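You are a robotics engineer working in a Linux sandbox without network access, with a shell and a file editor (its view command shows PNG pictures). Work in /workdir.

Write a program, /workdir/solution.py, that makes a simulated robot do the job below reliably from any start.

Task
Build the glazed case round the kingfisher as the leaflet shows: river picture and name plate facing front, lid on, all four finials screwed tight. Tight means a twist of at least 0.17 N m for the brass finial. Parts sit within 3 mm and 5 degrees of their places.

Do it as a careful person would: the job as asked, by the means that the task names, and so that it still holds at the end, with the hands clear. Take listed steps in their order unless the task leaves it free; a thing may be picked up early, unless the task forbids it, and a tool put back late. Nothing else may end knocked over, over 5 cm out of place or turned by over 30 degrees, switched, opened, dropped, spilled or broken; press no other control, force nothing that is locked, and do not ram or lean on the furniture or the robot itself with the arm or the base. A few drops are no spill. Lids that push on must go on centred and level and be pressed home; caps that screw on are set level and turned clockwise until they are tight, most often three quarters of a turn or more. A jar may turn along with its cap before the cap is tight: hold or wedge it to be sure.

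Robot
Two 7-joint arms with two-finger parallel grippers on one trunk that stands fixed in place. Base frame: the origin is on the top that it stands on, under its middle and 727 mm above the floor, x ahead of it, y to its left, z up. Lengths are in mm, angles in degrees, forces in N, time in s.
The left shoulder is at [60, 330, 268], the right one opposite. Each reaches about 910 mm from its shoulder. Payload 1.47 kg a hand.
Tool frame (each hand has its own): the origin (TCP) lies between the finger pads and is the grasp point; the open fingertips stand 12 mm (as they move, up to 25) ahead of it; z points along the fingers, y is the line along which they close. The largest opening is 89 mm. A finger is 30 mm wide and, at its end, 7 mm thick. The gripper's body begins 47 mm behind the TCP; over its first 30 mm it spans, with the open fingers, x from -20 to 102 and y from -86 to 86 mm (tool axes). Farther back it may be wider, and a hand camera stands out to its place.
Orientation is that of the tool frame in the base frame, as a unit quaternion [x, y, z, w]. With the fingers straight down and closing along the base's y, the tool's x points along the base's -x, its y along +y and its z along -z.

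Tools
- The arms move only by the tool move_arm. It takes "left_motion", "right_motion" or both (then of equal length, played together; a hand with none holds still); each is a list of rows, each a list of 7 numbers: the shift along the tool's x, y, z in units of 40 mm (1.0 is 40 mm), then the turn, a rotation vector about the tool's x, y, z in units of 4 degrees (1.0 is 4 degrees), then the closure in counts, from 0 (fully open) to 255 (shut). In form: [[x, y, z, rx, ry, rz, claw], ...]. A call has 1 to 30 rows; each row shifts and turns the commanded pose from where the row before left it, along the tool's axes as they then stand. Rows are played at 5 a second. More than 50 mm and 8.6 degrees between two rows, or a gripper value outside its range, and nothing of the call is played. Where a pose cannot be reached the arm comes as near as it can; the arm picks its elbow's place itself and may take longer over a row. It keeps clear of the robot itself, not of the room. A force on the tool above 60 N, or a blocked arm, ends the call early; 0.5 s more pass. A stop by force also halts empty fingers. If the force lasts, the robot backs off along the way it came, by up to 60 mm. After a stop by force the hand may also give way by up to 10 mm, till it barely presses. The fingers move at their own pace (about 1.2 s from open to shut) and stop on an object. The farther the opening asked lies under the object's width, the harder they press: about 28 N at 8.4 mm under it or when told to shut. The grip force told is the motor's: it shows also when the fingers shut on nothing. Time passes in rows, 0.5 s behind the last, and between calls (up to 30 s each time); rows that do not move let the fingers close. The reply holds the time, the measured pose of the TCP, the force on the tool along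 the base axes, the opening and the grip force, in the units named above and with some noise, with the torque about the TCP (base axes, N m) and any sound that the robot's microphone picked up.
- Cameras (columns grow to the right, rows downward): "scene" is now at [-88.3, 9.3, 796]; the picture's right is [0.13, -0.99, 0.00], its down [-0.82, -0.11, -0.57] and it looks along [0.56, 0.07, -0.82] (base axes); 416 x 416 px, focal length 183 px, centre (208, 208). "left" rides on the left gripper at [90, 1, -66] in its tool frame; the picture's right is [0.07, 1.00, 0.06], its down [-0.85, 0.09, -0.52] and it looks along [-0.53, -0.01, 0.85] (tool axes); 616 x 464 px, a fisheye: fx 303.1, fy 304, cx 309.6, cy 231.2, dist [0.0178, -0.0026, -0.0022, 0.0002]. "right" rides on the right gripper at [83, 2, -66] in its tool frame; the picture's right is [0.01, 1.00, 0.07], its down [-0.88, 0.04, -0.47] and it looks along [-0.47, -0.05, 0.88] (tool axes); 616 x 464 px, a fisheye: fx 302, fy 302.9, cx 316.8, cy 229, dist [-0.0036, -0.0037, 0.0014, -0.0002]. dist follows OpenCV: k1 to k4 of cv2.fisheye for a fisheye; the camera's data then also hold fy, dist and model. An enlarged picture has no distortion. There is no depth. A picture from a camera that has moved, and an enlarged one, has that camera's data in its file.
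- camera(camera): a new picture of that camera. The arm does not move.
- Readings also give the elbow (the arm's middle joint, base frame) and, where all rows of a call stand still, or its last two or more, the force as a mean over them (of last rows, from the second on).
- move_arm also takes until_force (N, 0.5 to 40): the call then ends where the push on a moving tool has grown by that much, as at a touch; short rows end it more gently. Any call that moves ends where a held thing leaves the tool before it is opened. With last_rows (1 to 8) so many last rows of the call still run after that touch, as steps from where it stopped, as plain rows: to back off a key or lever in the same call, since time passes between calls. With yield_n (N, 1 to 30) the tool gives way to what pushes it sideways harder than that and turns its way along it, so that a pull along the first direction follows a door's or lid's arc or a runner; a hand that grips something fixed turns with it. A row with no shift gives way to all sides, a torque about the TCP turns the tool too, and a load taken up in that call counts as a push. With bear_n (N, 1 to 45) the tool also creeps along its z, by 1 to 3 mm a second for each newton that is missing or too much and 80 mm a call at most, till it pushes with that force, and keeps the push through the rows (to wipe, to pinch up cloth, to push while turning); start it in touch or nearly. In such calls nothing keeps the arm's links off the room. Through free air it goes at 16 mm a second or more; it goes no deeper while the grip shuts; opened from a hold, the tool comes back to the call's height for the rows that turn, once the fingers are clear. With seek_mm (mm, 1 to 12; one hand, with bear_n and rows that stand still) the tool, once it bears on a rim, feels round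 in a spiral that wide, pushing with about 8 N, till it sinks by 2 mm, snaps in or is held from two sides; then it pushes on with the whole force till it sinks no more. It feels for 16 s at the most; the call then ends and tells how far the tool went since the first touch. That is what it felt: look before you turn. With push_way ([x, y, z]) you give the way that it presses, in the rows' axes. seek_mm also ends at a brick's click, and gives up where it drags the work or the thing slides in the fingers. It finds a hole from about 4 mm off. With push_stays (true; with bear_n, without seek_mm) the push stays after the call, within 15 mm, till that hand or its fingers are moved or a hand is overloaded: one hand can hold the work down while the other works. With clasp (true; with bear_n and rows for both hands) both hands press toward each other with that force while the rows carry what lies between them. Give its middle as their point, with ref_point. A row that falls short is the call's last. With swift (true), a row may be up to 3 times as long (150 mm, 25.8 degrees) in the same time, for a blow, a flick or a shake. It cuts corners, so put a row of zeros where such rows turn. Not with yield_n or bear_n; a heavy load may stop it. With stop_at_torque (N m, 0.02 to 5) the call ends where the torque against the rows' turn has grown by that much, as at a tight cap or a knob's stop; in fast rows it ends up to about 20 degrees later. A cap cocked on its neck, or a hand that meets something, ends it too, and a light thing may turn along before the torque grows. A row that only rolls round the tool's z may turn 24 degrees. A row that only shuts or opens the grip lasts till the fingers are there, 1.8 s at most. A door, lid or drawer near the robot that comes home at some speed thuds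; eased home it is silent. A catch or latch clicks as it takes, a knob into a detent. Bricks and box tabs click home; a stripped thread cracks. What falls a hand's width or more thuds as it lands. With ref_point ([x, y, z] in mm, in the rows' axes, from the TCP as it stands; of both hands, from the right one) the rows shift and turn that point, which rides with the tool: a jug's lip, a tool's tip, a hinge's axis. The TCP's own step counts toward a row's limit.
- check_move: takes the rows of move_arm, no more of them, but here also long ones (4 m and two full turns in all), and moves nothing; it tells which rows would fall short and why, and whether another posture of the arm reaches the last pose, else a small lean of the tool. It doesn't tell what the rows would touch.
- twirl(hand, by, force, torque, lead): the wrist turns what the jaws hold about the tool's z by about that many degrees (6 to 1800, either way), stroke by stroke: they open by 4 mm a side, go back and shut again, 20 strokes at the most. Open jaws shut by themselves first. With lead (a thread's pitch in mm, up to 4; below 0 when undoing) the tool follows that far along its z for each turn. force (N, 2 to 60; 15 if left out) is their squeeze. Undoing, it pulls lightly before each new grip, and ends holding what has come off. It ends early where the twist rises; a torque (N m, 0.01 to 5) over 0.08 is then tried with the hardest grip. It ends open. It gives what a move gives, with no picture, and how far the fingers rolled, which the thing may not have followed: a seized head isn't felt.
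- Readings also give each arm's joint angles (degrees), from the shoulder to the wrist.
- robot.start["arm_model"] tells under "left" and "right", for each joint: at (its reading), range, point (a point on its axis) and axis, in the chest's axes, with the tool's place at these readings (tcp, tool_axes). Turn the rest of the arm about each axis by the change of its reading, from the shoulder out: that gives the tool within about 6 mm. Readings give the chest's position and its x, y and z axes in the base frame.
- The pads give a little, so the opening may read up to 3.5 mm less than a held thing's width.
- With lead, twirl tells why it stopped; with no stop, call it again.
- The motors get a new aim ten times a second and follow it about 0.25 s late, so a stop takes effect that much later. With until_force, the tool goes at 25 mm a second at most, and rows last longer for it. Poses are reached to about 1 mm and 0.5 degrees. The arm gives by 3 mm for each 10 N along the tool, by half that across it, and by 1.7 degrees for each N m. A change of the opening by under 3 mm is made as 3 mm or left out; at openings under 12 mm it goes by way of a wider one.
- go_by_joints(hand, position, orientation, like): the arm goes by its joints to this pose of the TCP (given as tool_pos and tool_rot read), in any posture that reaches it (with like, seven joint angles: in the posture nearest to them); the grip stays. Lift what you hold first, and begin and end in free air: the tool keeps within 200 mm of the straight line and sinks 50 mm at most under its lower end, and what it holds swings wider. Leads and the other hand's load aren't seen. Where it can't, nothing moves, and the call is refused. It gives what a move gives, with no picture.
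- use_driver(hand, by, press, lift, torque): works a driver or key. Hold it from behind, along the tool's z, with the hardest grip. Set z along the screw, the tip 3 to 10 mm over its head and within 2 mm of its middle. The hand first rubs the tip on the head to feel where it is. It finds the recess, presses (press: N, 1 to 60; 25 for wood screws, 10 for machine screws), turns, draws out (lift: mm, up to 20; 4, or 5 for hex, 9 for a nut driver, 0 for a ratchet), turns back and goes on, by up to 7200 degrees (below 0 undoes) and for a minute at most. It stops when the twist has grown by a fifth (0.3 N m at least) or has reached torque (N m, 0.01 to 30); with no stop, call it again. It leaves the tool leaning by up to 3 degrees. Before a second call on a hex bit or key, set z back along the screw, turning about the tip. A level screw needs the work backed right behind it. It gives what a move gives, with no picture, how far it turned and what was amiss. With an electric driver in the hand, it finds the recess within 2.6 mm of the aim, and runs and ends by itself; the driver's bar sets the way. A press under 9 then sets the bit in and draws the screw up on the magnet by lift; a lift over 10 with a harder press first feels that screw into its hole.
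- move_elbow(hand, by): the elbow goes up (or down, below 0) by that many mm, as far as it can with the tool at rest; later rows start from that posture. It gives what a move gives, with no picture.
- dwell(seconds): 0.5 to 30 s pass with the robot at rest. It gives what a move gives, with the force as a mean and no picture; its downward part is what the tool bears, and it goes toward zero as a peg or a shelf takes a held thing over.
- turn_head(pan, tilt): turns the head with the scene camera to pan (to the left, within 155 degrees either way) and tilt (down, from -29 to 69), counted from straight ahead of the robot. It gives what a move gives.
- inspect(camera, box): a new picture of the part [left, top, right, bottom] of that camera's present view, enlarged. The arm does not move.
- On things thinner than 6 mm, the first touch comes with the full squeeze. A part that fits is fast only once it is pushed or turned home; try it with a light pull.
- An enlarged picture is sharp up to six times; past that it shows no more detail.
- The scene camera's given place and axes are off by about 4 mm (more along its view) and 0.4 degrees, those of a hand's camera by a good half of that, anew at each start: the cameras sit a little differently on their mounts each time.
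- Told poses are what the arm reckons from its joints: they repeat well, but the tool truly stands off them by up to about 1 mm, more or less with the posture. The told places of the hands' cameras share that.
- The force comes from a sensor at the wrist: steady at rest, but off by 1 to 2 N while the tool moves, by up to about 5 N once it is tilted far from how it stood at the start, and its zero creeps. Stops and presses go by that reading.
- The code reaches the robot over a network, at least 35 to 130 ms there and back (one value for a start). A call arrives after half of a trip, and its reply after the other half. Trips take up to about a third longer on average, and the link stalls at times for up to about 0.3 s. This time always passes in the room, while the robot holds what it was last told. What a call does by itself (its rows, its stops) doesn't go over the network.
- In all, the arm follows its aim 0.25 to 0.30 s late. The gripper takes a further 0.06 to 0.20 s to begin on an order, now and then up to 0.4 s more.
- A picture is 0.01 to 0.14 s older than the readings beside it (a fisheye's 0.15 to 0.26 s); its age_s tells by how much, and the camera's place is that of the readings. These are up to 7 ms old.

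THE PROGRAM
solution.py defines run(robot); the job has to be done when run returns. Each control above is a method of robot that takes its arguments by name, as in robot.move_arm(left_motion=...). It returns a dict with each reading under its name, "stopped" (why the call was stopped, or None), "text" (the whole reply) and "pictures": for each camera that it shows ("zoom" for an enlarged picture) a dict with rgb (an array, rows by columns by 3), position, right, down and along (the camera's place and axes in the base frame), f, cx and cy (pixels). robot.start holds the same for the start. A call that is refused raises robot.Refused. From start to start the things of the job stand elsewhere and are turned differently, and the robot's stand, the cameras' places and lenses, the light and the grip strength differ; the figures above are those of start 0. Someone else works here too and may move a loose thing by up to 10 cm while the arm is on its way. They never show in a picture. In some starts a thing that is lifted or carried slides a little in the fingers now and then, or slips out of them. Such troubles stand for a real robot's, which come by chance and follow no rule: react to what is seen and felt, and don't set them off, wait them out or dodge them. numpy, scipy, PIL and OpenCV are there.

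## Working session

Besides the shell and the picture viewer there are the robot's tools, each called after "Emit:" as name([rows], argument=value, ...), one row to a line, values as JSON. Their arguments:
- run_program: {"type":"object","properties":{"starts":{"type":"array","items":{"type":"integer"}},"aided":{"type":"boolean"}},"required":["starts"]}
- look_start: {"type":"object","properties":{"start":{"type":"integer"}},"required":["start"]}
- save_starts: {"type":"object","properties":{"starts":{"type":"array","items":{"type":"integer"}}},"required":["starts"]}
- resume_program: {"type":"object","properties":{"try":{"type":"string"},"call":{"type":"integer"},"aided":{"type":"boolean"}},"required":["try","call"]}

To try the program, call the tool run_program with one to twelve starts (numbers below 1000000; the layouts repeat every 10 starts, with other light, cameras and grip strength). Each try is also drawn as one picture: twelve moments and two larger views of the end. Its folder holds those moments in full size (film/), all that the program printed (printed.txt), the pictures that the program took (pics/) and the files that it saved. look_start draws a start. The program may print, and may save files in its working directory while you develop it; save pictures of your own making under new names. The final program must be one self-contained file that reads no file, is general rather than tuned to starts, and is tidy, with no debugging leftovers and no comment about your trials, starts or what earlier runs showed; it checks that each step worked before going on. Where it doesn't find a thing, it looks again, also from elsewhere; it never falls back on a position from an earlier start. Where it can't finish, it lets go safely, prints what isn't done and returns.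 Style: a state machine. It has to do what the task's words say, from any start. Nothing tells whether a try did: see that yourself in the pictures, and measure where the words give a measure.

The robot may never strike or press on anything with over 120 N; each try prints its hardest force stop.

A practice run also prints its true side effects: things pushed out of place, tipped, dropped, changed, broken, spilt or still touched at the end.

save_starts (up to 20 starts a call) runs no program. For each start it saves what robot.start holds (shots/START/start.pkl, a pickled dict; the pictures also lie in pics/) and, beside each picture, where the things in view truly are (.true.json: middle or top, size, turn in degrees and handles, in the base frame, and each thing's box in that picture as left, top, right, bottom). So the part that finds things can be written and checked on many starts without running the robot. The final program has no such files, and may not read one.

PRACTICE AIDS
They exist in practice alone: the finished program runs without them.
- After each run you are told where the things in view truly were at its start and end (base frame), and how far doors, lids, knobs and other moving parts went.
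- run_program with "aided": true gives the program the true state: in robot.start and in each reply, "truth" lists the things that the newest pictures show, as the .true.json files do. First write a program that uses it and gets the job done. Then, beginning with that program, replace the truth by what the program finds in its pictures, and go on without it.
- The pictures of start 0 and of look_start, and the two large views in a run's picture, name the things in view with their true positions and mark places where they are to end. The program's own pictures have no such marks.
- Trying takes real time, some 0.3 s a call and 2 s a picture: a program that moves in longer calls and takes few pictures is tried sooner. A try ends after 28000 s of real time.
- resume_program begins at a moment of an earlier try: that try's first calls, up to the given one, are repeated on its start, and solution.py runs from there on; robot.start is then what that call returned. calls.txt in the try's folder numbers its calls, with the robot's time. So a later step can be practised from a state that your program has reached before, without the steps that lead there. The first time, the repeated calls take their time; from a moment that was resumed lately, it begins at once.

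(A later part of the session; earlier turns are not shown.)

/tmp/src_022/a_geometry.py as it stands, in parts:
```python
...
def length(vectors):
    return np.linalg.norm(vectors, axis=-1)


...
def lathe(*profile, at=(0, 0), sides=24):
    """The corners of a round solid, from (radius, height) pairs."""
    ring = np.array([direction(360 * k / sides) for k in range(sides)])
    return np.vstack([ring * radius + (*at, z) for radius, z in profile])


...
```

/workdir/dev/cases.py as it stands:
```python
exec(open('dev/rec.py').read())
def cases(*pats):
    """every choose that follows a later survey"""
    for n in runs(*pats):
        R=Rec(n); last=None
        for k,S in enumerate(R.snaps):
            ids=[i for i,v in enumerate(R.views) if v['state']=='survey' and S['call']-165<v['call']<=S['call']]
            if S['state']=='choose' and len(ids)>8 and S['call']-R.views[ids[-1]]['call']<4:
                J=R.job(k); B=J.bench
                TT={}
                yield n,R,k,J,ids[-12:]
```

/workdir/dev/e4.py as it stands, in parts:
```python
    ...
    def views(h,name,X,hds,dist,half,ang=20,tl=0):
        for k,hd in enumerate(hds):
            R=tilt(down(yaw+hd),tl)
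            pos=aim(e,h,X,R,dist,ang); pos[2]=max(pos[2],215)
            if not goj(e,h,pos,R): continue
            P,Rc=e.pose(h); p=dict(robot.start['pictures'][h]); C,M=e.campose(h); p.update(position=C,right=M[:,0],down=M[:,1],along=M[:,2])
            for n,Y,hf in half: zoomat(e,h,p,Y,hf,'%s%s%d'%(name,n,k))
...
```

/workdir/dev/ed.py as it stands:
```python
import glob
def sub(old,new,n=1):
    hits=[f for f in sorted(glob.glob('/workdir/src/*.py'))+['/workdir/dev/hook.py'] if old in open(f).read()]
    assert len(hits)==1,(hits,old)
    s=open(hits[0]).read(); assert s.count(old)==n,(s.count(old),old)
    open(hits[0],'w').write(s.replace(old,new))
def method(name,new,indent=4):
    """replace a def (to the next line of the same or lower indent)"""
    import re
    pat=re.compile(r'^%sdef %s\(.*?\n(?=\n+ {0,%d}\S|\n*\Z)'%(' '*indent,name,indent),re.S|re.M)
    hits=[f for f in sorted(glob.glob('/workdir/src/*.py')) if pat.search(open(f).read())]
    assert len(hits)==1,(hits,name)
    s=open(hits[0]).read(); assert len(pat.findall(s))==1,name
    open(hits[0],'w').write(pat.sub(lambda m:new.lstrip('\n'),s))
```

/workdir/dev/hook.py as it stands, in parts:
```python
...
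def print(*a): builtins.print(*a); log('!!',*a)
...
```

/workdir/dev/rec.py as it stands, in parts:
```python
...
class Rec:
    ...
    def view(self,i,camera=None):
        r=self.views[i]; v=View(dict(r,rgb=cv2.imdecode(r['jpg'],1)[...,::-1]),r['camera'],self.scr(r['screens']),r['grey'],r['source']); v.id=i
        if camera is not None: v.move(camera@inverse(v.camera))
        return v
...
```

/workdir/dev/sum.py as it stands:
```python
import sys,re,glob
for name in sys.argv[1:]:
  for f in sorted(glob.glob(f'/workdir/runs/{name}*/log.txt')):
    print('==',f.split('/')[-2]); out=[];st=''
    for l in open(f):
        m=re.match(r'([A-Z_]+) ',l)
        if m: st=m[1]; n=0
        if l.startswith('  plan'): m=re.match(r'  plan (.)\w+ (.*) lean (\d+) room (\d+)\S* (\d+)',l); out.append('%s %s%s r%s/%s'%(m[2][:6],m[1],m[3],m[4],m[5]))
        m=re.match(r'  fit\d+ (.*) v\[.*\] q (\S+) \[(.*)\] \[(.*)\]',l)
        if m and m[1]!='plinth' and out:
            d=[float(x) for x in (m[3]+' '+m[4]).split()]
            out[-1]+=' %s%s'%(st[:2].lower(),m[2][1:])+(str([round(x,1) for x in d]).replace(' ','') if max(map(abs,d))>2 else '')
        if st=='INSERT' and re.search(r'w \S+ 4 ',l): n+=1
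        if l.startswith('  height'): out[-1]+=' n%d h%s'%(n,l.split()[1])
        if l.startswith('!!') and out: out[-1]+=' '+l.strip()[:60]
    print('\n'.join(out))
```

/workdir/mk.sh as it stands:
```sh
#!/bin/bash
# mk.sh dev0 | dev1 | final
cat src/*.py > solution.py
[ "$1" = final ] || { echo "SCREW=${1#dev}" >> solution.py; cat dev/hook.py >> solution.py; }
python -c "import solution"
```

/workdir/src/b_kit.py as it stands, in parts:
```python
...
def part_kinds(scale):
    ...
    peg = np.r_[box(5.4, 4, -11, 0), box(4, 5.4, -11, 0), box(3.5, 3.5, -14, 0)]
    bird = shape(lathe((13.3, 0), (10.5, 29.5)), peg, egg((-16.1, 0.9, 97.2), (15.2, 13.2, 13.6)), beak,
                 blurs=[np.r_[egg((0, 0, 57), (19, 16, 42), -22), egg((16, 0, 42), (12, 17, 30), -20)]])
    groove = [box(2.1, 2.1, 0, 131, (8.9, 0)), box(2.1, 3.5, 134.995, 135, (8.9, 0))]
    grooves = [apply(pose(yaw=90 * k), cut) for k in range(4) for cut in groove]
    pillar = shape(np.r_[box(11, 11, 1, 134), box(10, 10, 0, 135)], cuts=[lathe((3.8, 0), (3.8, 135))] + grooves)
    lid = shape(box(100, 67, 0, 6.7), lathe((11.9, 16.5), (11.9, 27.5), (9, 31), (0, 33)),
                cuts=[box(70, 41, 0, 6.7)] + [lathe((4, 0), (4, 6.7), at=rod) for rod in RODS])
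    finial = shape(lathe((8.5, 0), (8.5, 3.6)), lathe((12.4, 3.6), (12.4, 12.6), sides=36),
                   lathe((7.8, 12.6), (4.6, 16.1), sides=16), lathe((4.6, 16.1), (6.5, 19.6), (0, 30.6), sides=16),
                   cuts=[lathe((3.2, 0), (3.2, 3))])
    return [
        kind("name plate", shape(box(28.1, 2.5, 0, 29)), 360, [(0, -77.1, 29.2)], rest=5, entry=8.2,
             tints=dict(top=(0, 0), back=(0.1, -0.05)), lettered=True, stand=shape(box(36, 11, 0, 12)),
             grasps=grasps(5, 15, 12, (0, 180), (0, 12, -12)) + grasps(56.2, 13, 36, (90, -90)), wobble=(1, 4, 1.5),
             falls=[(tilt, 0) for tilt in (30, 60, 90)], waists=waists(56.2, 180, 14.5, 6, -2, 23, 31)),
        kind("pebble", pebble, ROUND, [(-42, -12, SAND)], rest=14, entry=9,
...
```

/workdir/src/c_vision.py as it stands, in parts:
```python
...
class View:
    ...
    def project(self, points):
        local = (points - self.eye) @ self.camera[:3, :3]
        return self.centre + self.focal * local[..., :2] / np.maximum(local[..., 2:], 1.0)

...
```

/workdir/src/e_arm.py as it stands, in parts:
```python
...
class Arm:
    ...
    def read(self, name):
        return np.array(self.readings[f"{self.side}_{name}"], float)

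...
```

```bash
cd /workdir && python - <<'E'
exec(open('dev/ed.py').read())
sub("lathe((8.5, 0), (8.5, 3.6))","lathe((7.1, 0), (7.1, 3.6))")
E
./mk.sh dev1; cat dev/rec.py; ls runs | tail -20; (FIND=1 timeout 550 python dev/rescue_test.py 023_start46 023_start58 > /tmp/r1.txt 2>&1 &  FIND=1 timeout 550 python dev/rescue_test.py 023_start60 023_start7 > /tmp/r2.txt 2>&1; wait); cat /tmp/r1.txt /tmp/r2.txt
```

```text
exec(open('dev/lib.py').read())
import re
class Rec:
    def __init__(self,name):
        self.dir=glob.glob(f'runs/{name}*')[0]; self.__dict__.update(pickle.load(open(glob.glob(f'runs/{name}*/rec.pkl')[0],'rb')))
        self.K={k.name:k for k in part_kinds(self.scale or .95)}; self.plinth=plinth_shape(self.scale or .95)
    def shape(self,n): return hand_shape(n) if not isinstance(n,str) else self.plinth if n=='plinth' else self.K[n[6:]].stand if n.startswith('stand') else self.K[n].shape
    def scr(self,S): return [(self.shape(n),P) for n,P in S]
    def view(self,i,camera=None):
        r=self.views[i]; v=View(dict(r,rgb=cv2.imdecode(r['jpg'],1)[...,::-1]),r['camera'],self.scr(r['screens']),r['grey'],r['source']); v.id=i
        if camera is not None: v.move(camera@inverse(v.camera))
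        return v
    def args(self,i):
        f=self.fits[i]; return dict(views=[self.view(*a) for a in f['views']],shape=self.shape(f['name']),place=f['place'],spread=f['spread'],reach=f['reach'],screens=self.scr(f['screens']),slack=f['slack'],pivot=f['pivot'])
    def ov(self,i,crop=True,size=450,Q=None):
        a=self.args(i); return [overlay(v,[(a['shape'],self.fits[i]['Q'] if Q is None else Q)],a['screens'],crop,size) for v in a['views']]
    def job(self,k):
        S=self.snaps[k]; J=Job(type('R',(),dict(start=self.start))); B=J.bench=Bench(S['case'],S['scale']); B.kinds=list(self.K.values()); B.plinth=self.plinth; B.trays=S['trays']
        B.parts=[Part(self.K[n],P,s) for n,P,s in S['parts']]; B.stands=self.scr(S['stands'])
        for a,x in zip(J.arms,S['arms']): a.bias,a.correction,a.grey,a.aim,a.opening=x
        if S['plan']: side,i,*m=S["plan"]; J.plan=Plan(J.arms[side=="right"],B.parts[i],*m)
        return J
NAMES={'kingfisher name plate':'name plate','river pebble':'pebble','reed tuft':'reed tuft','kingfisher':'kingfisher','grooved pillar':'pillar','painted backdrop':'backdrop','wide pane':'wide pane','narrow pane':'narrow pane','case lid':'lid','brass finial':'finial'}
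def runs(*pats): return [os.path.basename(os.path.dirname(f)) for p in pats for f in sorted(glob.glob(f'runs/{p}*/rec.pkl'))]
def bench_of(R):
    t=[t for c,t in R.truth if t['name']=='case plinth'][0]
    m=re.search(r'scale \S+ \[(.*?)\]',open(R.dir+'/log.txt').read())
    return Bench(pose([float(x) for x in m[1].split()],t['yaw']),R.scale)
def things(R,ids):
    T={(t['name'],tuple(t['centre'])):t for i in ids for t in R.views[i]['truth'] or []}; out=[]
    for t in T.values():
        if t['name'] in NAMES and all(length(np.subtract(t['centre'],u['centre']))>6 for u in out): out.append(dict(t,kind=NAMES[t['name']]))
    return out
def ids_of(R,state): return [i for i,v in enumerate(R.views) if v['state']==state]
019_start45
019_start46
019_start52
020_start42
021_start46
021_start52
021_start57
021_start58
022_start42
022_start43
022_start46
022_start52
022_start58
022_start60
022_start61
022_start7
023_start46
023_start58
023_start60
023_start7
start46 6 pebble 137 ['d2 t133'] left lean 18 w 33 [3. 0. 9.] room 2.0 RELAY gap 1.8 3s
start46 13 reed tuft 89 ['d2 t89'] left lean 18 w 14 [ 0. -4.  3.] room 1.8 RELAY gap 37.3 6s
start46 17 kingfisher 103 ['d2 t102'] right lean 33 w 11 [  0.   5. -11.] room 3.4 RELAY gap 42.7 1s
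start46 23 pillar 90 ['d1 t90'] right lean 0 w 20 [-0. -7.  7.] room 19.7 RELAY gap 30.1 5s
start46 43 narrow pane 90 ['d1 t90'] left lean 0 w 82 [ 0. -3. 71.] room 1.8 RELAY gap 26.0 4s
start58 2 name plate 120 ['d1 t123'] right lean 18 w 52 [-0. -3.  1.] room -0.6 ASIDE 2s
start58 9 pebble 160 ['d1 t161'] left lean 1 w 33 [2. 0. 9.] room 9.6 RELAY gap 2.2 9s
start58 20 kingfisher 74 ['d4 t75'] left lean 2 w 33 [-5.  4. 51.] room 18.6 ASIDE 2s
start58 45 narrow pane 90 ['d1 t90'] left lean 40 w 82 [3. 5. 2.] room 8.2 RELAY gap 28.9 1s
start58 57 finial 126 ['d2 t124'] left lean 27 w 23 [ 0. -7.  1.] room -0.6 ASIDE 5s
start60 2 name plate 114 ['d1 t112'] right lean 0 w 52 [-0.  4. 23.] room 20.0 RELAY gap 11.0 7s
start60 4 name plate 90 ['d1 t91'] left lean 36 w 52 [-0. -3. -4.] room -0.2 RELAY gap 5.9 2s
start7 6 pebble 180 ['d2 t178'] left lean 1 w 5 [ 0. -0.  1.] room 13.2 RELAY gap 4.3 21s
start7 14 reed tuft 89 ['d2 t88'] left lean 36 w 14 [-0. -1. 21.] room -1.0 ASIDE 4s
start7 21 kingfisher 70 [] 
start7 30 pillar 90 ['d2 t90'] left lean 9 w 20 [  0.  -7. 117.] room 13.2 ASIDE 5s
start7 46 narrow pane 89 ['d1 t90'] FAIL [0, 0, 0, 0, 0, 0, 0, 0, 0, 0, 0]
start7 60 finial 126 ['d2 t125'] FAIL [0, 0, 0]
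```

Emit:
run_program(starts=[46,7,63,65], aided=true)

```text
start 46: the program ran to its end; ended at 1184 s after 1503 calls; force stops 0; side effects: halcyon pillar0 on the floor; picture: runs/024_start46/film.png
truly, at the start (base frame, mm): case plinth middle [442.0, -10.0, 89.0], turned 39.0 degrees; grooved pillar middle [346.0, -169.0, 65.0], turned -145.0 degrees; grooved pillar middle [285.0, -215.0, 65.0], turned 55.0 degrees; grooved pillar middle [300.0, -129.0, 65.0], turned -116.0 degrees; grooved pillar middle [255.0, -148.0, 65.0], turned -37.0 degrees; painted backdrop middle [232.0, -61.0, 67.0], turned 39.0 degrees; narrow pane middle [120.0, -152.0, 67.0], turned 39.0 degrees; narrow pane middle [167.0, -210.0, 67.0], turned 39.0 degrees; wide pane middle [159.0, -30.0, 67.0], turned 39.0 degrees; kingfisher middle [612.0, 55.0, 64.0], turned 39.0 degrees; reed tuft middle [680.0, 111.0, 54.0], turned 41.0 degrees; river pebble middle [731.0, 152.0, 21.0], turned 66.0 degrees; kingfisher name plate middle [223.0, -270.0, 20.0], turned -141.0 degrees; case lid middle [555.0, 249.0, 25.0], turned 39.0 degrees; brass finial middle [564.0, 86.0, 15.0], turned 76.0 degrees; brass finial middle [612.0, 120.0, 15.0], turned -55.0 degrees
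truly, at the end (base frame, mm): case plinth middle [442.0, -10.0, 89.0], turned 39.0 degrees; grooved pillar middle [589.0, -512.0, -716.0], turned 96.0 degrees; grooved pillar middle [468.0, 83.0, 96.0], turned 39.0 degrees; grooved pillar middle [407.0, -91.0, 96.0], turned -50.0 degrees; grooved pillar middle [529.0, 9.0, 96.0], turned -50.0 degrees; painted backdrop middle [231.0, -60.0, 67.0], turned 39.0 degrees; narrow pane middle [120.0, -152.0, 67.0], turned 39.0 degrees; narrow pane middle [167.0, -209.0, 67.0], turned 39.0 degrees; wide pane middle [158.0, -29.0, 67.0], turned 39.0 degrees; kingfisher middle [435.0, -6.0, 82.0], turned 40.0 degrees; reed tuft middle [464.0, 43.0, 76.0], turned 153.0 degrees; river pebble middle [414.0, -37.0, 43.0], turned -35.0 degrees; kingfisher name plate middle [483.0, -59.0, 43.0], turned 39.0 degrees; case lid middle [555.0, 249.0, 25.0], turned 39.0 degrees; brass finial middle [564.0, 86.0, 15.0], turned 76.0 degrees; brass finial middle [612.0, 120.0, 15.0], turned -55.0 degrees
carry: the part slipped out of the fingers
carry: the part slipped out of the fingers
choose: no pillar is to be seen
choose: no pillar is to be seen
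choose: no pillar is to be seen
choose: no pillar is to be seen
choose: no pillar is to be seen
choose: no pillar is to be seen
Not done: pillar x 1, backdrop x 1, wide pane x 1, narrow pane x 2, lid x 1, finial x 4
sim 1184 real 1795

start 7: the program ran to its end; ended at 1023 s after 1099 calls; force stops 0; side effects: none; picture: runs/024_start7/film.png
truly, at the start (base frame, mm): case plinth middle [445.0, 30.0, 90.0], turned 44.0 degrees; grooved pillar middle [356.0, -125.0, 67.0], turned -136.0 degrees; grooved pillar middle [331.0, -162.0, 67.0], turned 99.0 degrees; grooved pillar middle [310.0, -99.0, 67.0], turned -125.0 degrees; grooved pillar middle [271.0, -124.0, 67.0], turned 16.0 degrees; painted backdrop middle [240.0, -39.0, 68.0], turned 44.0 degrees; narrow pane middle [138.0, -140.0, 68.0], turned 44.0 degrees; narrow pane middle [189.0, -193.0, 68.0], turned 44.0 degrees; wide pane middle [165.0, -16.0, 68.0], turned 44.0 degrees; kingfisher middle [608.0, 108.0, 65.0], turned 44.0 degrees; reed tuft middle [671.0, 170.0, 55.0], turned 32.0 degrees; river pebble middle [718.0, 215.0, 23.0], turned 31.0 degrees; kingfisher name plate middle [250.0, -248.0, 22.0], turned -136.0 degrees; case lid middle [535.0, 296.0, 26.0], turned 44.0 degrees; brass finial middle [559.0, 162.0, 17.0], turned 159.0 degrees; brass finial middle [602.0, 188.0, 17.0], turned -10.0 degrees
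truly, at the end (base frame, mm): case plinth middle [445.0, 30.0, 90.0], turned 44.0 degrees; grooved pillar middle [417.0, -54.0, 97.0], turned -136.0 degrees; grooved pillar middle [350.0, 14.0, 97.0], turned 134.0 degrees; grooved pillar middle [530.0, 56.0, 97.0], turned -46.0 degrees; grooved pillar middle [463.0, 125.0, 97.0], turned 44.0 degrees; painted backdrop middle [407.0, 69.0, 99.0], turned 45.0 degrees; narrow pane middle [137.0, -139.0, 68.0], turned 44.0 degrees; narrow pane middle [189.0, -192.0, 68.0], turned 44.0 degrees; wide pane middle [204.0, 29.0, 81.0], turned 45.0 degrees; kingfisher middle [438.0, 33.0, 84.0], turned 44.0 degrees; reed tuft middle [462.0, 84.0, 77.0], turned -156.0 degrees; river pebble middle [420.0, 0.0, 45.0], turned -9.0 degrees; kingfisher name plate middle [489.0, -16.0, 44.0], turned 44.0 degrees; case lid middle [535.0, 296.0, 26.0], turned 44.0 degrees; brass finial middle [559.0, 162.0, 17.0], turned 159.0 degrees; brass finial middle [602.0, 188.0, 17.0], turned -10.0 degrees
carry: the part slipped out of the fingers
choose: no wide pane is to be seen
choose: no wide pane is to be seen
choose: no wide pane is to be seen
solution.py:808: RuntimeWarning: invalid value encountered in sqrt
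  return np.sqrt(55 ** 2 - (opening / 2 - 9) ** 2) - 30.4
238, in rescues
    shape, hand, waist = self.kind.shape, hand_shape(round(width)), part.place @ waist
                                          ~~~~~~~~~~^^^^^^^^^^^^^^
  File "solution.py", line 1729, in hand_shape
    s=_hs(o); s.hand=o; return s
  File "solution.py", line 832, in hand_shape
    return Shape(finger + [solid * (1, -1, 1) for solid in finger] + body)
  File "solution.py", line 143, in __init__
    self.solids, self.cuts, self.blurs = (
    ^^^^^^^^^^^^^^^^^^^^^^^^^^^^^^^^^^
  File "solution.py", line 144, in <genexpr>
    [ConvexHull(np.asarray(points) * scale) for points in group] for group in (solids, cuts, blurs))
     ~~~~~~~~~~^^^^^^^^^^^^^^^^^^^^^^^^^^^^
  File "scipy/spatial/_qhull.pyx", line 2492, in scipy.spatial._qhull.ConvexHull.__init__
  File "scipy/spatial/_qhull.pyx", line 284, in scipy.spatial._qhull._Qhull.__init__
ValueError: Points cannot contain NaN

sim 1023 real 1529

start 63: the program ran to its end; ended at 1682 s after 836 calls; force stops 0; side effects: none; picture: runs/024_start63/film.png
truly, at the start (base frame, mm): case plinth middle [456.0, 20.0, 88.0], turned 39.0 degrees; grooved pillar middle [342.0, -144.0, 64.0], turned -153.0 degrees; grooved pillar middle [287.0, -189.0, 64.0], turned -102.0 degrees; grooved pillar middle [322.0, -98.0, 64.0], turned -154.0 degrees; grooved pillar middle [275.0, -111.0, 64.0], turned 77.0 degrees; painted backdrop middle [239.0, -32.0, 66.0], turned 39.0 degrees; narrow pane middle [124.0, -126.0, 66.0], turned 39.0 degrees; narrow pane middle [173.0, -186.0, 66.0], turned 39.0 degrees; wide pane middle [164.0, -1.0, 66.0], turned 39.0 degrees; kingfisher middle [630.0, 87.0, 63.0], turned 39.0 degrees; reed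 tuft middle [701.0, 144.0, 52.0], turned -152.0 degrees; river pebble middle [752.0, 187.0, 18.0], turned 150.0 degrees; kingfisher name plate middle [230.0, -248.0, 18.0], turned -141.0 degrees; case lid middle [572.0, 286.0, 22.0], turned 39.0 degrees; brass finial middle [553.0, 151.0, 12.0], turned 114.0 degrees; brass finial middle [630.0, 176.0, 12.0], turned -147.0 degrees
truly, at the end (base frame, mm): case plinth middle [455.0, 21.0, 88.0], turned 39.0 degrees; grooved pillar middle [545.0, 40.0, 95.0], turned 130.0 degrees; grooved pillar middle [481.0, 117.0, 95.0], turned -49.0 degrees; grooved pillar middle [356.0, 14.0, 95.0], turned 131.0 degrees; grooved pillar middle [419.0, -63.0, 95.0], turned 128.0 degrees; painted backdrop middle [418.0, 65.0, 97.0], turned 40.0 degrees; narrow pane middle [514.0, 79.0, 97.0], turned -51.0 degrees; narrow pane middle [387.0, -24.0, 97.0], turned 129.0 degrees; wide pane middle [483.0, -12.0, 97.0], turned 40.0 degrees; kingfisher middle [448.0, 26.0, 82.0], turned 39.0 degrees; reed tuft middle [477.0, 76.0, 75.0], turned -42.0 degrees; river pebble middle [426.0, -8.0, 41.0], turned -6.0 degrees; kingfisher name plate middle [497.0, -29.0, 41.0], turned 39.0 degrees; case lid middle [450.0, 26.0, 175.0], turned 39.0 degrees; brass finial middle [355.0, 14.0, 181.0], turned 74.0 degrees; brass finial middle [481.0, 117.0, 181.0], turned -126.0 degrees
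The case is built and all four finials are tight.
sim 1682 real 2666

start 65: the program ran to its end; ended at 1751 s after 816 calls; force stops 0; side effects: none; picture: runs/024_start65/film.png
truly, at the start (base frame, mm): case plinth middle [436.0, 48.0, 91.0], turned 46.0 degrees; grooved pillar middle [362.0, -121.0, 67.0], turned -127.0 degrees; grooved pillar middle [306.0, -137.0, 67.0], turned -112.0 degrees; grooved pillar middle [316.0, -80.0, 67.0], turned 62.0 degrees; grooved pillar middle [266.0, -110.0, 67.0], turned -71.0 degrees; painted backdrop middle [233.0, -27.0, 69.0], turned 46.0 degrees; narrow pane middle [132.0, -130.0, 69.0], turned 46.0 degrees; narrow pane middle [186.0, -182.0, 69.0], turned 46.0 degrees; wide pane middle [157.0, -5.0, 69.0], turned 46.0 degrees; kingfisher middle [597.0, 131.0, 66.0], turned 46.0 degrees; reed tuft middle [658.0, 195.0, 56.0], turned -90.0 degrees; river pebble middle [704.0, 242.0, 23.0], turned 55.0 degrees; kingfisher name plate middle [248.0, -235.0, 23.0], turned -134.0 degrees; case lid middle [519.0, 317.0, 27.0], turned 46.0 degrees; brass finial middle [544.0, 177.0, 17.0], turned -32.0 degrees; brass finial middle [563.0, 208.0, 17.0], turned 5.0 degrees
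truly, at the end (base frame, mm): case plinth middle [434.0, 49.0, 91.0], turned 45.0 degrees; grooved pillar middle [451.0, 145.0, 98.0], turned -135.0 degrees; grooved pillar middle [408.0, -36.0, 98.0], turned -45.0 degrees; grooved pillar middle [519.0, 76.0, 98.0], turned 45.0 degrees; grooved pillar middle [340.0, 32.0, 98.0], turned -44.0 degrees; painted backdrop middle [396.0, 88.0, 100.0], turned 45.0 degrees; narrow pane middle [374.0, -2.0, 100.0], turned -44.0 degrees; narrow pane middle [486.0, 110.0, 100.0], turned -45.0 degrees; wide pane middle [464.0, 21.0, 100.0], turned 45.0 degrees; kingfisher middle [427.0, 52.0, 85.0], turned 45.0 degrees; reed tuft middle [450.0, 104.0, 78.0], turned 89.0 degrees; river pebble middle [410.0, 18.0, 46.0], turned 10.0 degrees; kingfisher name plate middle [480.0, 5.0, 45.0], turned 45.0 degrees; case lid middle [430.0, 54.0, 175.0], turned 45.0 degrees; brass finial middle [408.0, -36.0, 181.0], turned -107.0 degrees; brass finial middle [339.0, 32.0, 181.0], turned -6.0 degrees
The case is built and all four finials are tight.
sim 1751 real 2820
```

```bash
cd /workdir && python dev/sum.py 024 | cut -c1-220; grep -n -B12 -A3 "slipped" runs/024_start46/log.txt | cut -c1-260; grep -n -B12 -A3 "slipped" runs/024_start7/log.txt | cut -c1-260
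```

```text
== 024_start46
name p r36 r14/5 ap.95 ap.97 al.80[1.8,-0.3,-1.0,-0.5,-2.8,-0.3] al.81 n0 h-0.4 ve.91
pebble l12 r15/17 ap.82 ap.84 !! carry: the part slipped out of the fingers
pebble l145 r20/9 ap.74 ap.70 ha.67 ha.70 al.74 al.76 n0 h0.2 ve.74
reed t l24 r19/11 ap.81 ap.90 al.67 al.72 n0 h-0.1 ve.78
kingfi l12 r20/15 ap.83 ap.83 al.62 al.64 n0 h0.0 ve.76
pillar r0 r20/13 ap.89 ap.87 !! carry: the part slipped out of the fingers
pillar r0 r19/13 ap.90 ap.94 al.79 al.79 n0 h-1.1 ve.77
pillar r0 r13/13 ap.92 ap.85 al.76 al.75 n0 h-0.7 ve.76
pillar r0 r20/13 ap.87 ap.86 al.77[-0.0,0.4,21.4,-0.6,0.9,0.2] al.78 n0 h-1.3 ve.80 !! choose: no pillar is to be seen !! choose: no pillar is to be seen !! choose: no pillar is to be seen !! choose: no pillar is to be s
== 024_start63
name p r36 r16/6 ap.95 ap.98 al.81[1.1,-0.0,-0.9,-0.8,-3.2,-0.6] al.82 n0 h-0.1 ve.92
pebble l12 r13/17 ap.89 ap.91 al.85 al.90 n0 h0.4 ve.83
reed t l24 r20/12 ap.91 ap.89 al.75 al.83 n0 h-0.4 ve.81
kingfi l12 r20/16 ap.86 ap.89 al.68 al.70 n0 h-0.3 ve.79
pillar r0 r20/13 ap.89 ap.85 al.84 al.84 n0 h-0.6 ve.83
pillar r0 r20/13 ap.94 ap.90 al.88 al.86 n0 h-1.1 ve.85
pillar r0 r12/13 ap.88 ap.86 al.88 al.87 n0 h-1.1 ve.85
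pillar r0 r20/13 ap.93 ap.91 al.75 al.75 n0 h-1.0 ve.84
backdr r0 r16/17 ap.98 ap.94 al.56 al.57 n0 h0.0 ve.83
wide p r0 r20/17 ap.97[-1.1,2.1,0.0,0.7,0.0,0.2] ap.97[2.7,0.2,-0.0,-0.8,-0.1,-0.1] al.79 al.76 n0 h-0.3 ve.79
narrow r12 r20/18 ap.75[0.2,0.3,-0.0,0.9,-0.1,-3.2] ap.79 al.65 al.69 n0 h-0.3 ve.89
narrow r12 r20/18 ap.96[0.4,2.9,-0.0,-1.5,0.0,0.0] ap.90[2.6,0.1,0.0,-0.1,-0.0,-0.1] al.80[-2.6,0.3,1.4,0.0,0.1,-0.1] al.73 n0 h-0.1 ve.88
lid l0 r20/20 ap.95 ap.97 al.75 al.75 n0 h0.4 ve.73
finial l0 r20/15 ap.92 ap.90 al.59 al.61 n3 h6.1 ve.62
finial l0 r15/15 ap.92 ap.91 al.65[-2.9,0.4,0.6,0.0,-0.4,-0.0] al.66 n1 h5.8 ve.65
finial l0 r20/15 ap.94 ap.89 al.60 al.58 n1 h5.8 ve.64
finial l12 r20/15 ap.94 ap.88 al.62[0.1,-0.1,-0.4,0.0,2.4,-0.0] al.57 n1 h5.7 ve.68 !! The case is built and all four finials are tight. !! sim 1682 real 2666
== 024_start65
name p r36 r20/5 ap.97 ap.99 al.82[1.8,-0.2,-1.2,-0.4,-2.4,-0.1] al.87 n0 h-0.4 ve.94
pebble l12 r19/17 ap.90 ap.91 al.85 al.89 n0 h-0.9 ve.82
reed t l24 r20/11 ap.89 ap.96 al.79 al.85 n0 h-0.2 ve.82
kingfi l12 r20/15 ap.90 ap.88 al.67 al.73 n0 h-0.6 ve.80
pillar r12 r15/13 ap.94 ap.92 al.85 al.85 n0 h-0.6 ve.83
pillar r12 r17/13 ap.93 ap.90 al.83 al.84 n0 h-0.7 ve.84
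pillar r0 r15/14 ap.90 ap.90 al.88 al.88 n0 h-0.9 ve.85
pillar r0 r20/13 ap.92 ap.89 al.87 al.87 n0 h-1.0 ve.86
backdr r0 r15/15 ap.98 ap.96 al.55 al.60 n0 h0.1 ve.95
wide p r0 r20/15 ap.96[0.4,2.2,0.0,-1.2,-0.0,0.3] ap.99 al.80 al.76 n0 h-0.3 ve.88
narrow l0 r20/20 ap.90[-0.2,2.4,-0.0,-1.5,0.2,0.3] ap.92 al.65 al.71 n0 h0.1 ve.90
narrow r12 r20/17 ap.93[0.1,2.9,-0.0,-1.8,-0.0,0.2] ap.91 al.84 al.87 n0 h-0.1 ve.88
lid l0 r20/20 ap.95 ap.95 al.74 al.70 n0 h0.9 ve.77
finial l0 r20/15 ap.96 ap.91 al.65 al.60 n1 h6.3 ve.66
finial l0 r19/15 ap.95 ap.93 al.65 al.63 n1 h6.9 ve.71
finial l0 r11/15 ap.96 ap.91 al.61 al.59 n1 h6.7 ve.70
finial l0 r20/15 ap.96 ap.90 al.63 al.57 n1 h7.0 ve.67 !! The case is built and all four finials are tight. !! sim 1751 real 2820
== 024_start7
name p r36 r20/5 ap.93 ap.95 al.86[0.9,-0.5,-0.9,-0.3,-4.1,-0.3] al.87 n0 h-0.2 ve.95
pebble l12 r20/16 ap.89 ap.90 al.82 al.94 n0 h0.1 ve.87
reed t l24 r20/11 ap.95 ap.98 al.74 al.88 n0 h-0.2 ve.81
kingfi l12 r20/15 ap.91 ap.88 al.67 al.69 n0 h-0.1 ve.81
pillar r0 r14/13 ap.91 ap.87 al.86 al.86 n0 h-1.2 ve.86
pillar r0 r20/13 ap.86 ap.89 al.86[-0.7,0.4,2.8,-0.0,0.2,-0.1] al.87 n0 h-0.9 ve.86
pillar r12 r13/13 ap.93 ap.91 al.85 al.84 n0 h-0.7 ve.89
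pillar r0 r20/13 ap.90 ap.88 al.87 al.86 n0 h-0.8 ve.87
backdr r0 r16/15 ap.94 ap.92 al.57[-2.5,-0.5,-2.5,-0.1,0.4,0.5] al.61 n0 h0.4 ve.86
wide p r0 r20/16 ap.96 ap.87[0.2,-0.0,0.1,3.4,0.0,-0.0] !! carry: the part slipped out of the fingers !! choose: no wide pane is to be seen !! choose: no wide pane is to be seen !! choose: no wide pane is to be seen !! 2
60-    #196 l move P [327.1 -66.1  73.8] F [ 0.4 -0.3  0.5] w 44.6  
61-  fit15 pebble v[34] q 0.84 [ 0.1 -0.2 -0. ] [ 0. -0. -0.]
62-    #199 l move P [326.5 -65.1  72.5] F [ 0.3 -0.1  0.2] w 44.6  
63-PICK pebble #199 t 201 real 285
64-    #200 l move P [326.6 -65.7  40.8] F [0.4 0.1 0.1] w 44.6 6 
65-    #201 l move P [326.5 -65.7  40.8] F [0.5 0.1 0.2] w 32.7  
66-LIFT pebble #201 t 204 real 289
67-    #202 l move P [326.8 -65.5  65.5] F [ 0.6  0.1 -0.6] w 32.7  
68-    #203 l move P [327.  -65.2  86.5] F [ 0.  -0.3 -0.5] w 32.7  
69-    #204 l move P [327.   36.9  87.3] F [ 0.4  0.1 -0.2] w 32.7  
70-CARRY pebble #204 t 208 real 296
71-    #205 l move P [326.4  36.5 252.3] F [ 0.2  0.  -0.5] w 0.0  heard: thud | stopped in row 6 (left hand): the held thing left the tool; the commanded pose is now the measured one
72:!! carry: the part slipped out of the fingers
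73-RECOVER pebble #205 t 210 real 298
74-    #206 l move P [326.3  36.9 273. ] F [ 1.   0.2 -0.6] w 0.0  
75-WAKE  #206 t 211 real 301
--
224-    #497 r move P [-131.6 -167.   342. ] F [-0.4  1.2 -0.2] w 32.3  
225-  fit60 pillar v[84] q 0.89 [-0.1  0.2  0. ] [ 0.  -0.  -0.3]
226-    #501 r move P [-175.3  -69.1  165.1] F [-0.1  0.4 -0.1] w 32.3  
227-  fit61 pillar v[85] q 0.87 [-0.   0.2 -0. ] [ 0.  -0.1 -0. ]
228-    #504 r move P [-175.5  -69.1  165. ] F [-0.3  0.3 -0.3] w 32.3  
229-PICK pillar #504 t 490 real 664
230-    #505 r move P [-175.3  -69.   116.5] F [ 0.2  0.2 -0.6] w 32.3 6 
231-    #506 r move P [-175.5  -68.9  116.1] F [-0.1 -0.1 -0.4] w 20.5  
232-LIFT pillar #506 t 493 real 668
233-    #507 r move P [-175.9  -69.2  142.4] F [ 0.   0.4 -0.8] w 20.5  
234-CARRY pillar #507 t 495 real 670
235-    #508 r move P [-175.6  -68.5  259.2] F [ 0.1  0.3 -0.5] w 0.0  stopped in row 5 (right hand): the held thing left the tool; the commanded pose is now the measured one
236:!! carry: the part slipped out of the fingers
237-RECOVER pillar #508 t 496 real 672
238-    #509 r move P [-175.9  -68.5  279.4] F [-0.1  0.2 -0.8] w 0.0  heard: thud
239-WAKE  #509 t 497 real 674
396-  fit126 wide pane v[121] q 0.96 [-0.8  1.5  0. ] [-1.  -0.  -0.1]
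397-    #500 r move P [-231.6  159.   163.7] F [-0.1 -0.2  0. ] w 14.9  
398-  fit127 wide pane v[122] q 0.87 [ 0.2 -0.   0.1] [ 3.4  0.  -0. ]
399-    #503 r move P [-231.7  159.4  164.7] F [-0.4 -0.3  0. ] w 14.9  
400-PICK wide pane #503 t 604 real 770
401-    #504 r move P [-231.2  159.2  121.6] F [-0.5 -0.2  0.5] w 14.9 6 
402-    #505 r move P [-231.3  159.2  121.8] F [-0.3 -0.2  0.3] w 14.9  
403-    #506 r move P [-232.   158.   121.8] F [ 4.2 -3.7  1.4] w 3.1  
404-LIFT wide pane #506 t 608 real 775
405-    #507 r move P [-231.8  159.7  146. ] F [-0.1 -0.1 -0.5] w 2.9  
406-CARRY wide pane #507 t 610 real 779
407-    #508 r move P [-232.5  159.3  269.2] F [0.  0.1 0.2] w 0.0  stopped in row 5 (right hand): the held thing left the tool; the commanded pose is now the measured one
408:!! carry: the part slipped out of the fingers
409-RECOVER wide pane #508 t 611 real 782
410-    #509 r move P [-232.7  159.4  289.4] F [-0.1 -0.2 -0.2] w 0.0  
411-WAKE  #509 t 613 real 784
```

```bash
cd /workdir && grep -l "left the tool" runs/*/log.txt runs/*/printed.txt 2>/dev/null | cut -d/ -f2 | sort -u | tr '\n' ' '; echo; for f in runs/*/log.txt; do awk -v f=$f '/^[A-Z_]+ /{st=$0} /left the tool/{split(f,a,"/"); print a[2], "|", st, "|", substr($0,1,130)}' $f; done | cut -c1-230; ls runs | wc -l; ls runs | tr '\n' ' '
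```

```text
009_start7 012_start39 018_start42 022_start42 022_start52 022_start60 023_start60 023_start7 024_start46 024_start7 
012_start39 | GIVE_UP name plate #167 t 240 real 337 |     #171 r move P [-348.3  -69.3   74.5] F [0.4 0.5 0.5] w 0.0  heard: thud | stopped in row 8 (right hand): the held thing left t
018_start42 | CARRY pebble #131 t 200 real 279 |     #132 l move P [324.1 -63.6 217.8] F [-0.6  0.3 -0.6] w 0.0  heard: thud | stopped in row 6 (left hand): the held thing left th
022_start42 | CARRY lid #766 t 879 real 1459 |     #767 l move P [250.4 122.7 179.5] F [ 0.   0.2 -0.7] w 0.0  stopped in row 5 (left hand): the held thing left the tool; the co
022_start52 | CARRY narrow pane #555 t 672 real 1104 |     #557 l go_b P [  9.1 -22.  320.2] F [3.1 6.9 1.5] w 0.0  heard: thud | stopped (left hand): the held thing left the tool; the 
022_start60 | CARRY finial #706 t 914 real 1494 |     #707 l move P [286.7  23.8 290.7] F [1.1 0.8 0.5] w 0.0  heard: thud | stopped in row 8 (left hand): the held thing left the t
023_start60 | CARRY name plate #341 t 316 real 550 |     #342 l go_b P [  0.6 -68.1 289.7] F [ 0.2  0.1 -0.1] w 0.0  heard: thud | stopped (left hand): the held thing left the tool; t
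023_start7 | CARRY finial #3031 t 2504 real 4422 |     #3032 l move P [224.3  -8.7 289.7] F [ 1.2  0.  -0.8] w 0.0  heard: thud | stopped in row 8 (left hand): the held thing left t
024_start46 | CARRY pebble #204 t 208 real 296 |     #205 l move P [326.4  36.5 252.3] F [ 0.2  0.  -0.5] w 0.0  heard: thud | stopped in row 6 (left hand): the held thing left th
024_start46 | CARRY pillar #507 t 495 real 670 |     #508 r move P [-175.6  -68.5  259.2] F [ 0.1  0.3 -0.5] w 0.0  stopped in row 5 (right hand): the held thing left the tool; th
024_start7 | CARRY wide pane #507 t 610 real 779 |     #508 r move P [-232.5  159.3  269.2] F [0.  0.1 0.2] w 0.0  stopped in row 5 (right hand): the held thing left the tool; the c
59
002_start1 003_start1 004_start1 005_start0 006_start7 007_start7 008_start7 009_start7 010_start20 010_start21 010_start22 010_start23 010_start25 010_start26 010_start27 010_start28 010_start29 011_start20 011_start21 011_start26 011_start29 012_start30 012_start31 012_start32 012_start39 013_start31 014_start39 015_start31 016_start32 017_start32 018_start40 018_start41 018_start42 018_start49 019_start43 019_start45 019_start46 019_start52 020_start42 021_start46 021_start52 021_start57 021_start58 022_start42 022_start43 022_start46 022_start52 022_start58 022_start60 022_start61 022_start7 023_start46 023_start58 023_start60 023_start7 024_start46 024_start63 024_start65 024_start7 
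```

View /workdir/runs/024_start7/film.png

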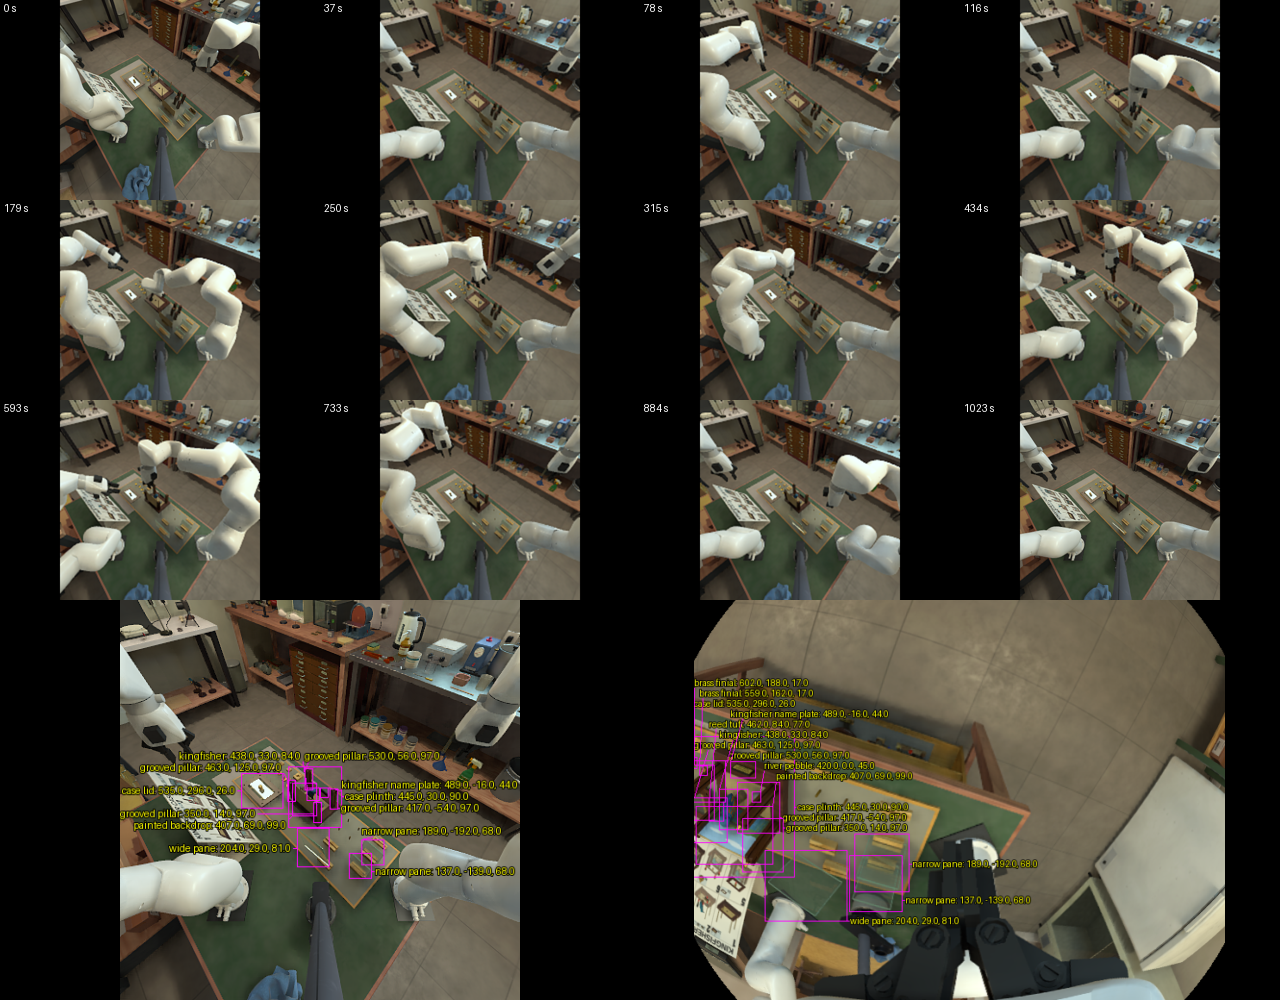

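```bash
cd /workdir && cat dev/lib.py; cat > /tmp/a.py <<'E'
exec(open('dev/rec.py').read())
R=Rec('024_start7')
for c,t in R.truth:
    if t['name']=='wide pane': print(c,{k:v for k,v in t.items() if k not in('name','box')})
ids=[i for i,v in enumerate(R.views) if v['call']>508 and v['state']=='survey'][:12]
print(ids)
K=R.K['wide pane']
ims=[]
for i in ids[4:8]:
    v=R.view(i); c=v.project(np.array([204,29,70.])); h=int(130*v.focal/length(v.eye-[204,29,70]))
    im=cv2.imdecode(R.views[i]['jpg'],1); im=cv2.getRectSubPix(im,(2*h,2*h),tuple(map(float,c))); ims.append(cv2.resize(im,(500,500)))
cv2.imwrite('/tmp/o.png',np.vstack([np.hstack(ims[:2]),np.hstack(ims[2:])]))
E
python /tmp/a.py
```

```text
import sys,pickle,glob,time,os
import numpy as np, cv2
from PIL import Image
np.set_printoptions(precision=2,suppress=True,linewidth=170)
for f in sorted(glob.glob('/workdir/src/[a-y]_*.py')): exec(compile(open(f).read(),f,'exec'))
def overlay(v,items,screens=(),crop=None,size=500):
    im=np.clip(v.image*255,0,255).astype(np.uint8); P=[]
    for shape,place in items:
        t=Track(v,shape,place,1.5,screens)
        if len(t.points): P.append((t.pixels,t.normals,(t.weights*np.exp(-.5*(t.offsets/np.hypot(.2,.6/t.zoom)[:,None])**2)).max(1)))
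    o=np.zeros(2);w=N=len(im)
    if crop and P:
        A=np.vstack([p[0] for p in P]); w=int(min(N,(A.max(0)-A.min(0)).max()*1.15+20)); o=np.clip((A.max(0)+A.min(0))/2-w/2,0,N-w).astype(int)
    o=o.astype(int);k=size/w; im=cv2.resize(im[o[1]:o[1]+w,o[0]:o[0]+w],(size,size),interpolation=cv2.INTER_CUBIC if k>1 else cv2.INTER_AREA)
    for px,n,g in P:
        for p,q in zip(px,g): cv2.circle(im,tuple(int(round(c*16)) for c in (p-o+.5)*k-.5),12,(0,255,0) if q>.3 else (255,0,255),-1,cv2.LINE_AA,4)
    return im
def show(ims,cols,f='pics/m.png'):
    h=max(i.shape[0] for i in ims);w=max(i.shape[1] for i in ims); M=np.zeros((h*((len(ims)+cols-1)//cols),w*cols,3),np.uint8)
    for k,i in enumerate(ims): M[k//cols*h:k//cols*h+i.shape[0],k%cols*w:k%cols*w+i.shape[1]]=i
    Image.fromarray(M).save(f)
CAL=pickle.load(open('/workdir/dev/cal7.pkl','rb'))
def old(f,h,cal=True):
    """exploration picture as a View in design units, plinth frame, z=0 on the tray"""
    p,_,l=pickle.load(open(f,'rb')); x=CAL[h]
    T=np.eye(4);T[:3,:3]=Rotation.from_quat(l[h+'_tool_rot']).as_matrix();T[:3,3]=l[h+'_tool_pos']
    C=np.eye(4);C[:3,:3]=np.c_[p['right'],p['down'],p['along']];C[:3,3]=p['position']
    if not cal: return View(p,C)
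    C[:3,:3]=Rotation.from_rotvec(T[:3,:3]@np.radians(x[3:6])).as_matrix()@C[:3,:3]; C[:3,3]+=T[:3,:3]@x[:3]
    K=inverse(pose(x[6:9],x[9])); C=K@C;T=K@T
    for M in(C,T): M[:3,3]=M[:3,3]/.928+UP*38
    return View(p,C)
1 {'centre': [165.0, -16.0, 68.0], 'size': [144.0, 3.0, 120.0], 'yaw': 44.0, 'tilt': 3, 'foot_top_z': [9.0, 128.0]}
320 {'centre': [165.0, -15.0, 68.0], 'size': [144.0, 3.0, 120.0], 'yaw': 44.0, 'tilt': 3, 'foot_top_z': [9.0, 128.0]}
488 {'centre': [165.0, -15.0, 68.0], 'size': [144.0, 3.0, 120.0], 'yaw': 44.0, 'tilt': 4, 'foot_top_z': [9.0, 128.0]}
507 {'centre': [163.0, -13.0, 93.0], 'size': [144.0, 3.0, 120.0], 'yaw': 44.0, 'tilt': 0, 'foot_top_z': [33.0, 153.0]}
508 {'centre': [204.0, 29.0, 81.0], 'size': [144.0, 3.0, 120.0], 'yaw': 45.0, 'tilt': 16, 'foot_top_z': [4.0, 158.0]}
[123, 124, 125, 126, 127, 128, 129, 130, 131, 132, 133, 134]
```

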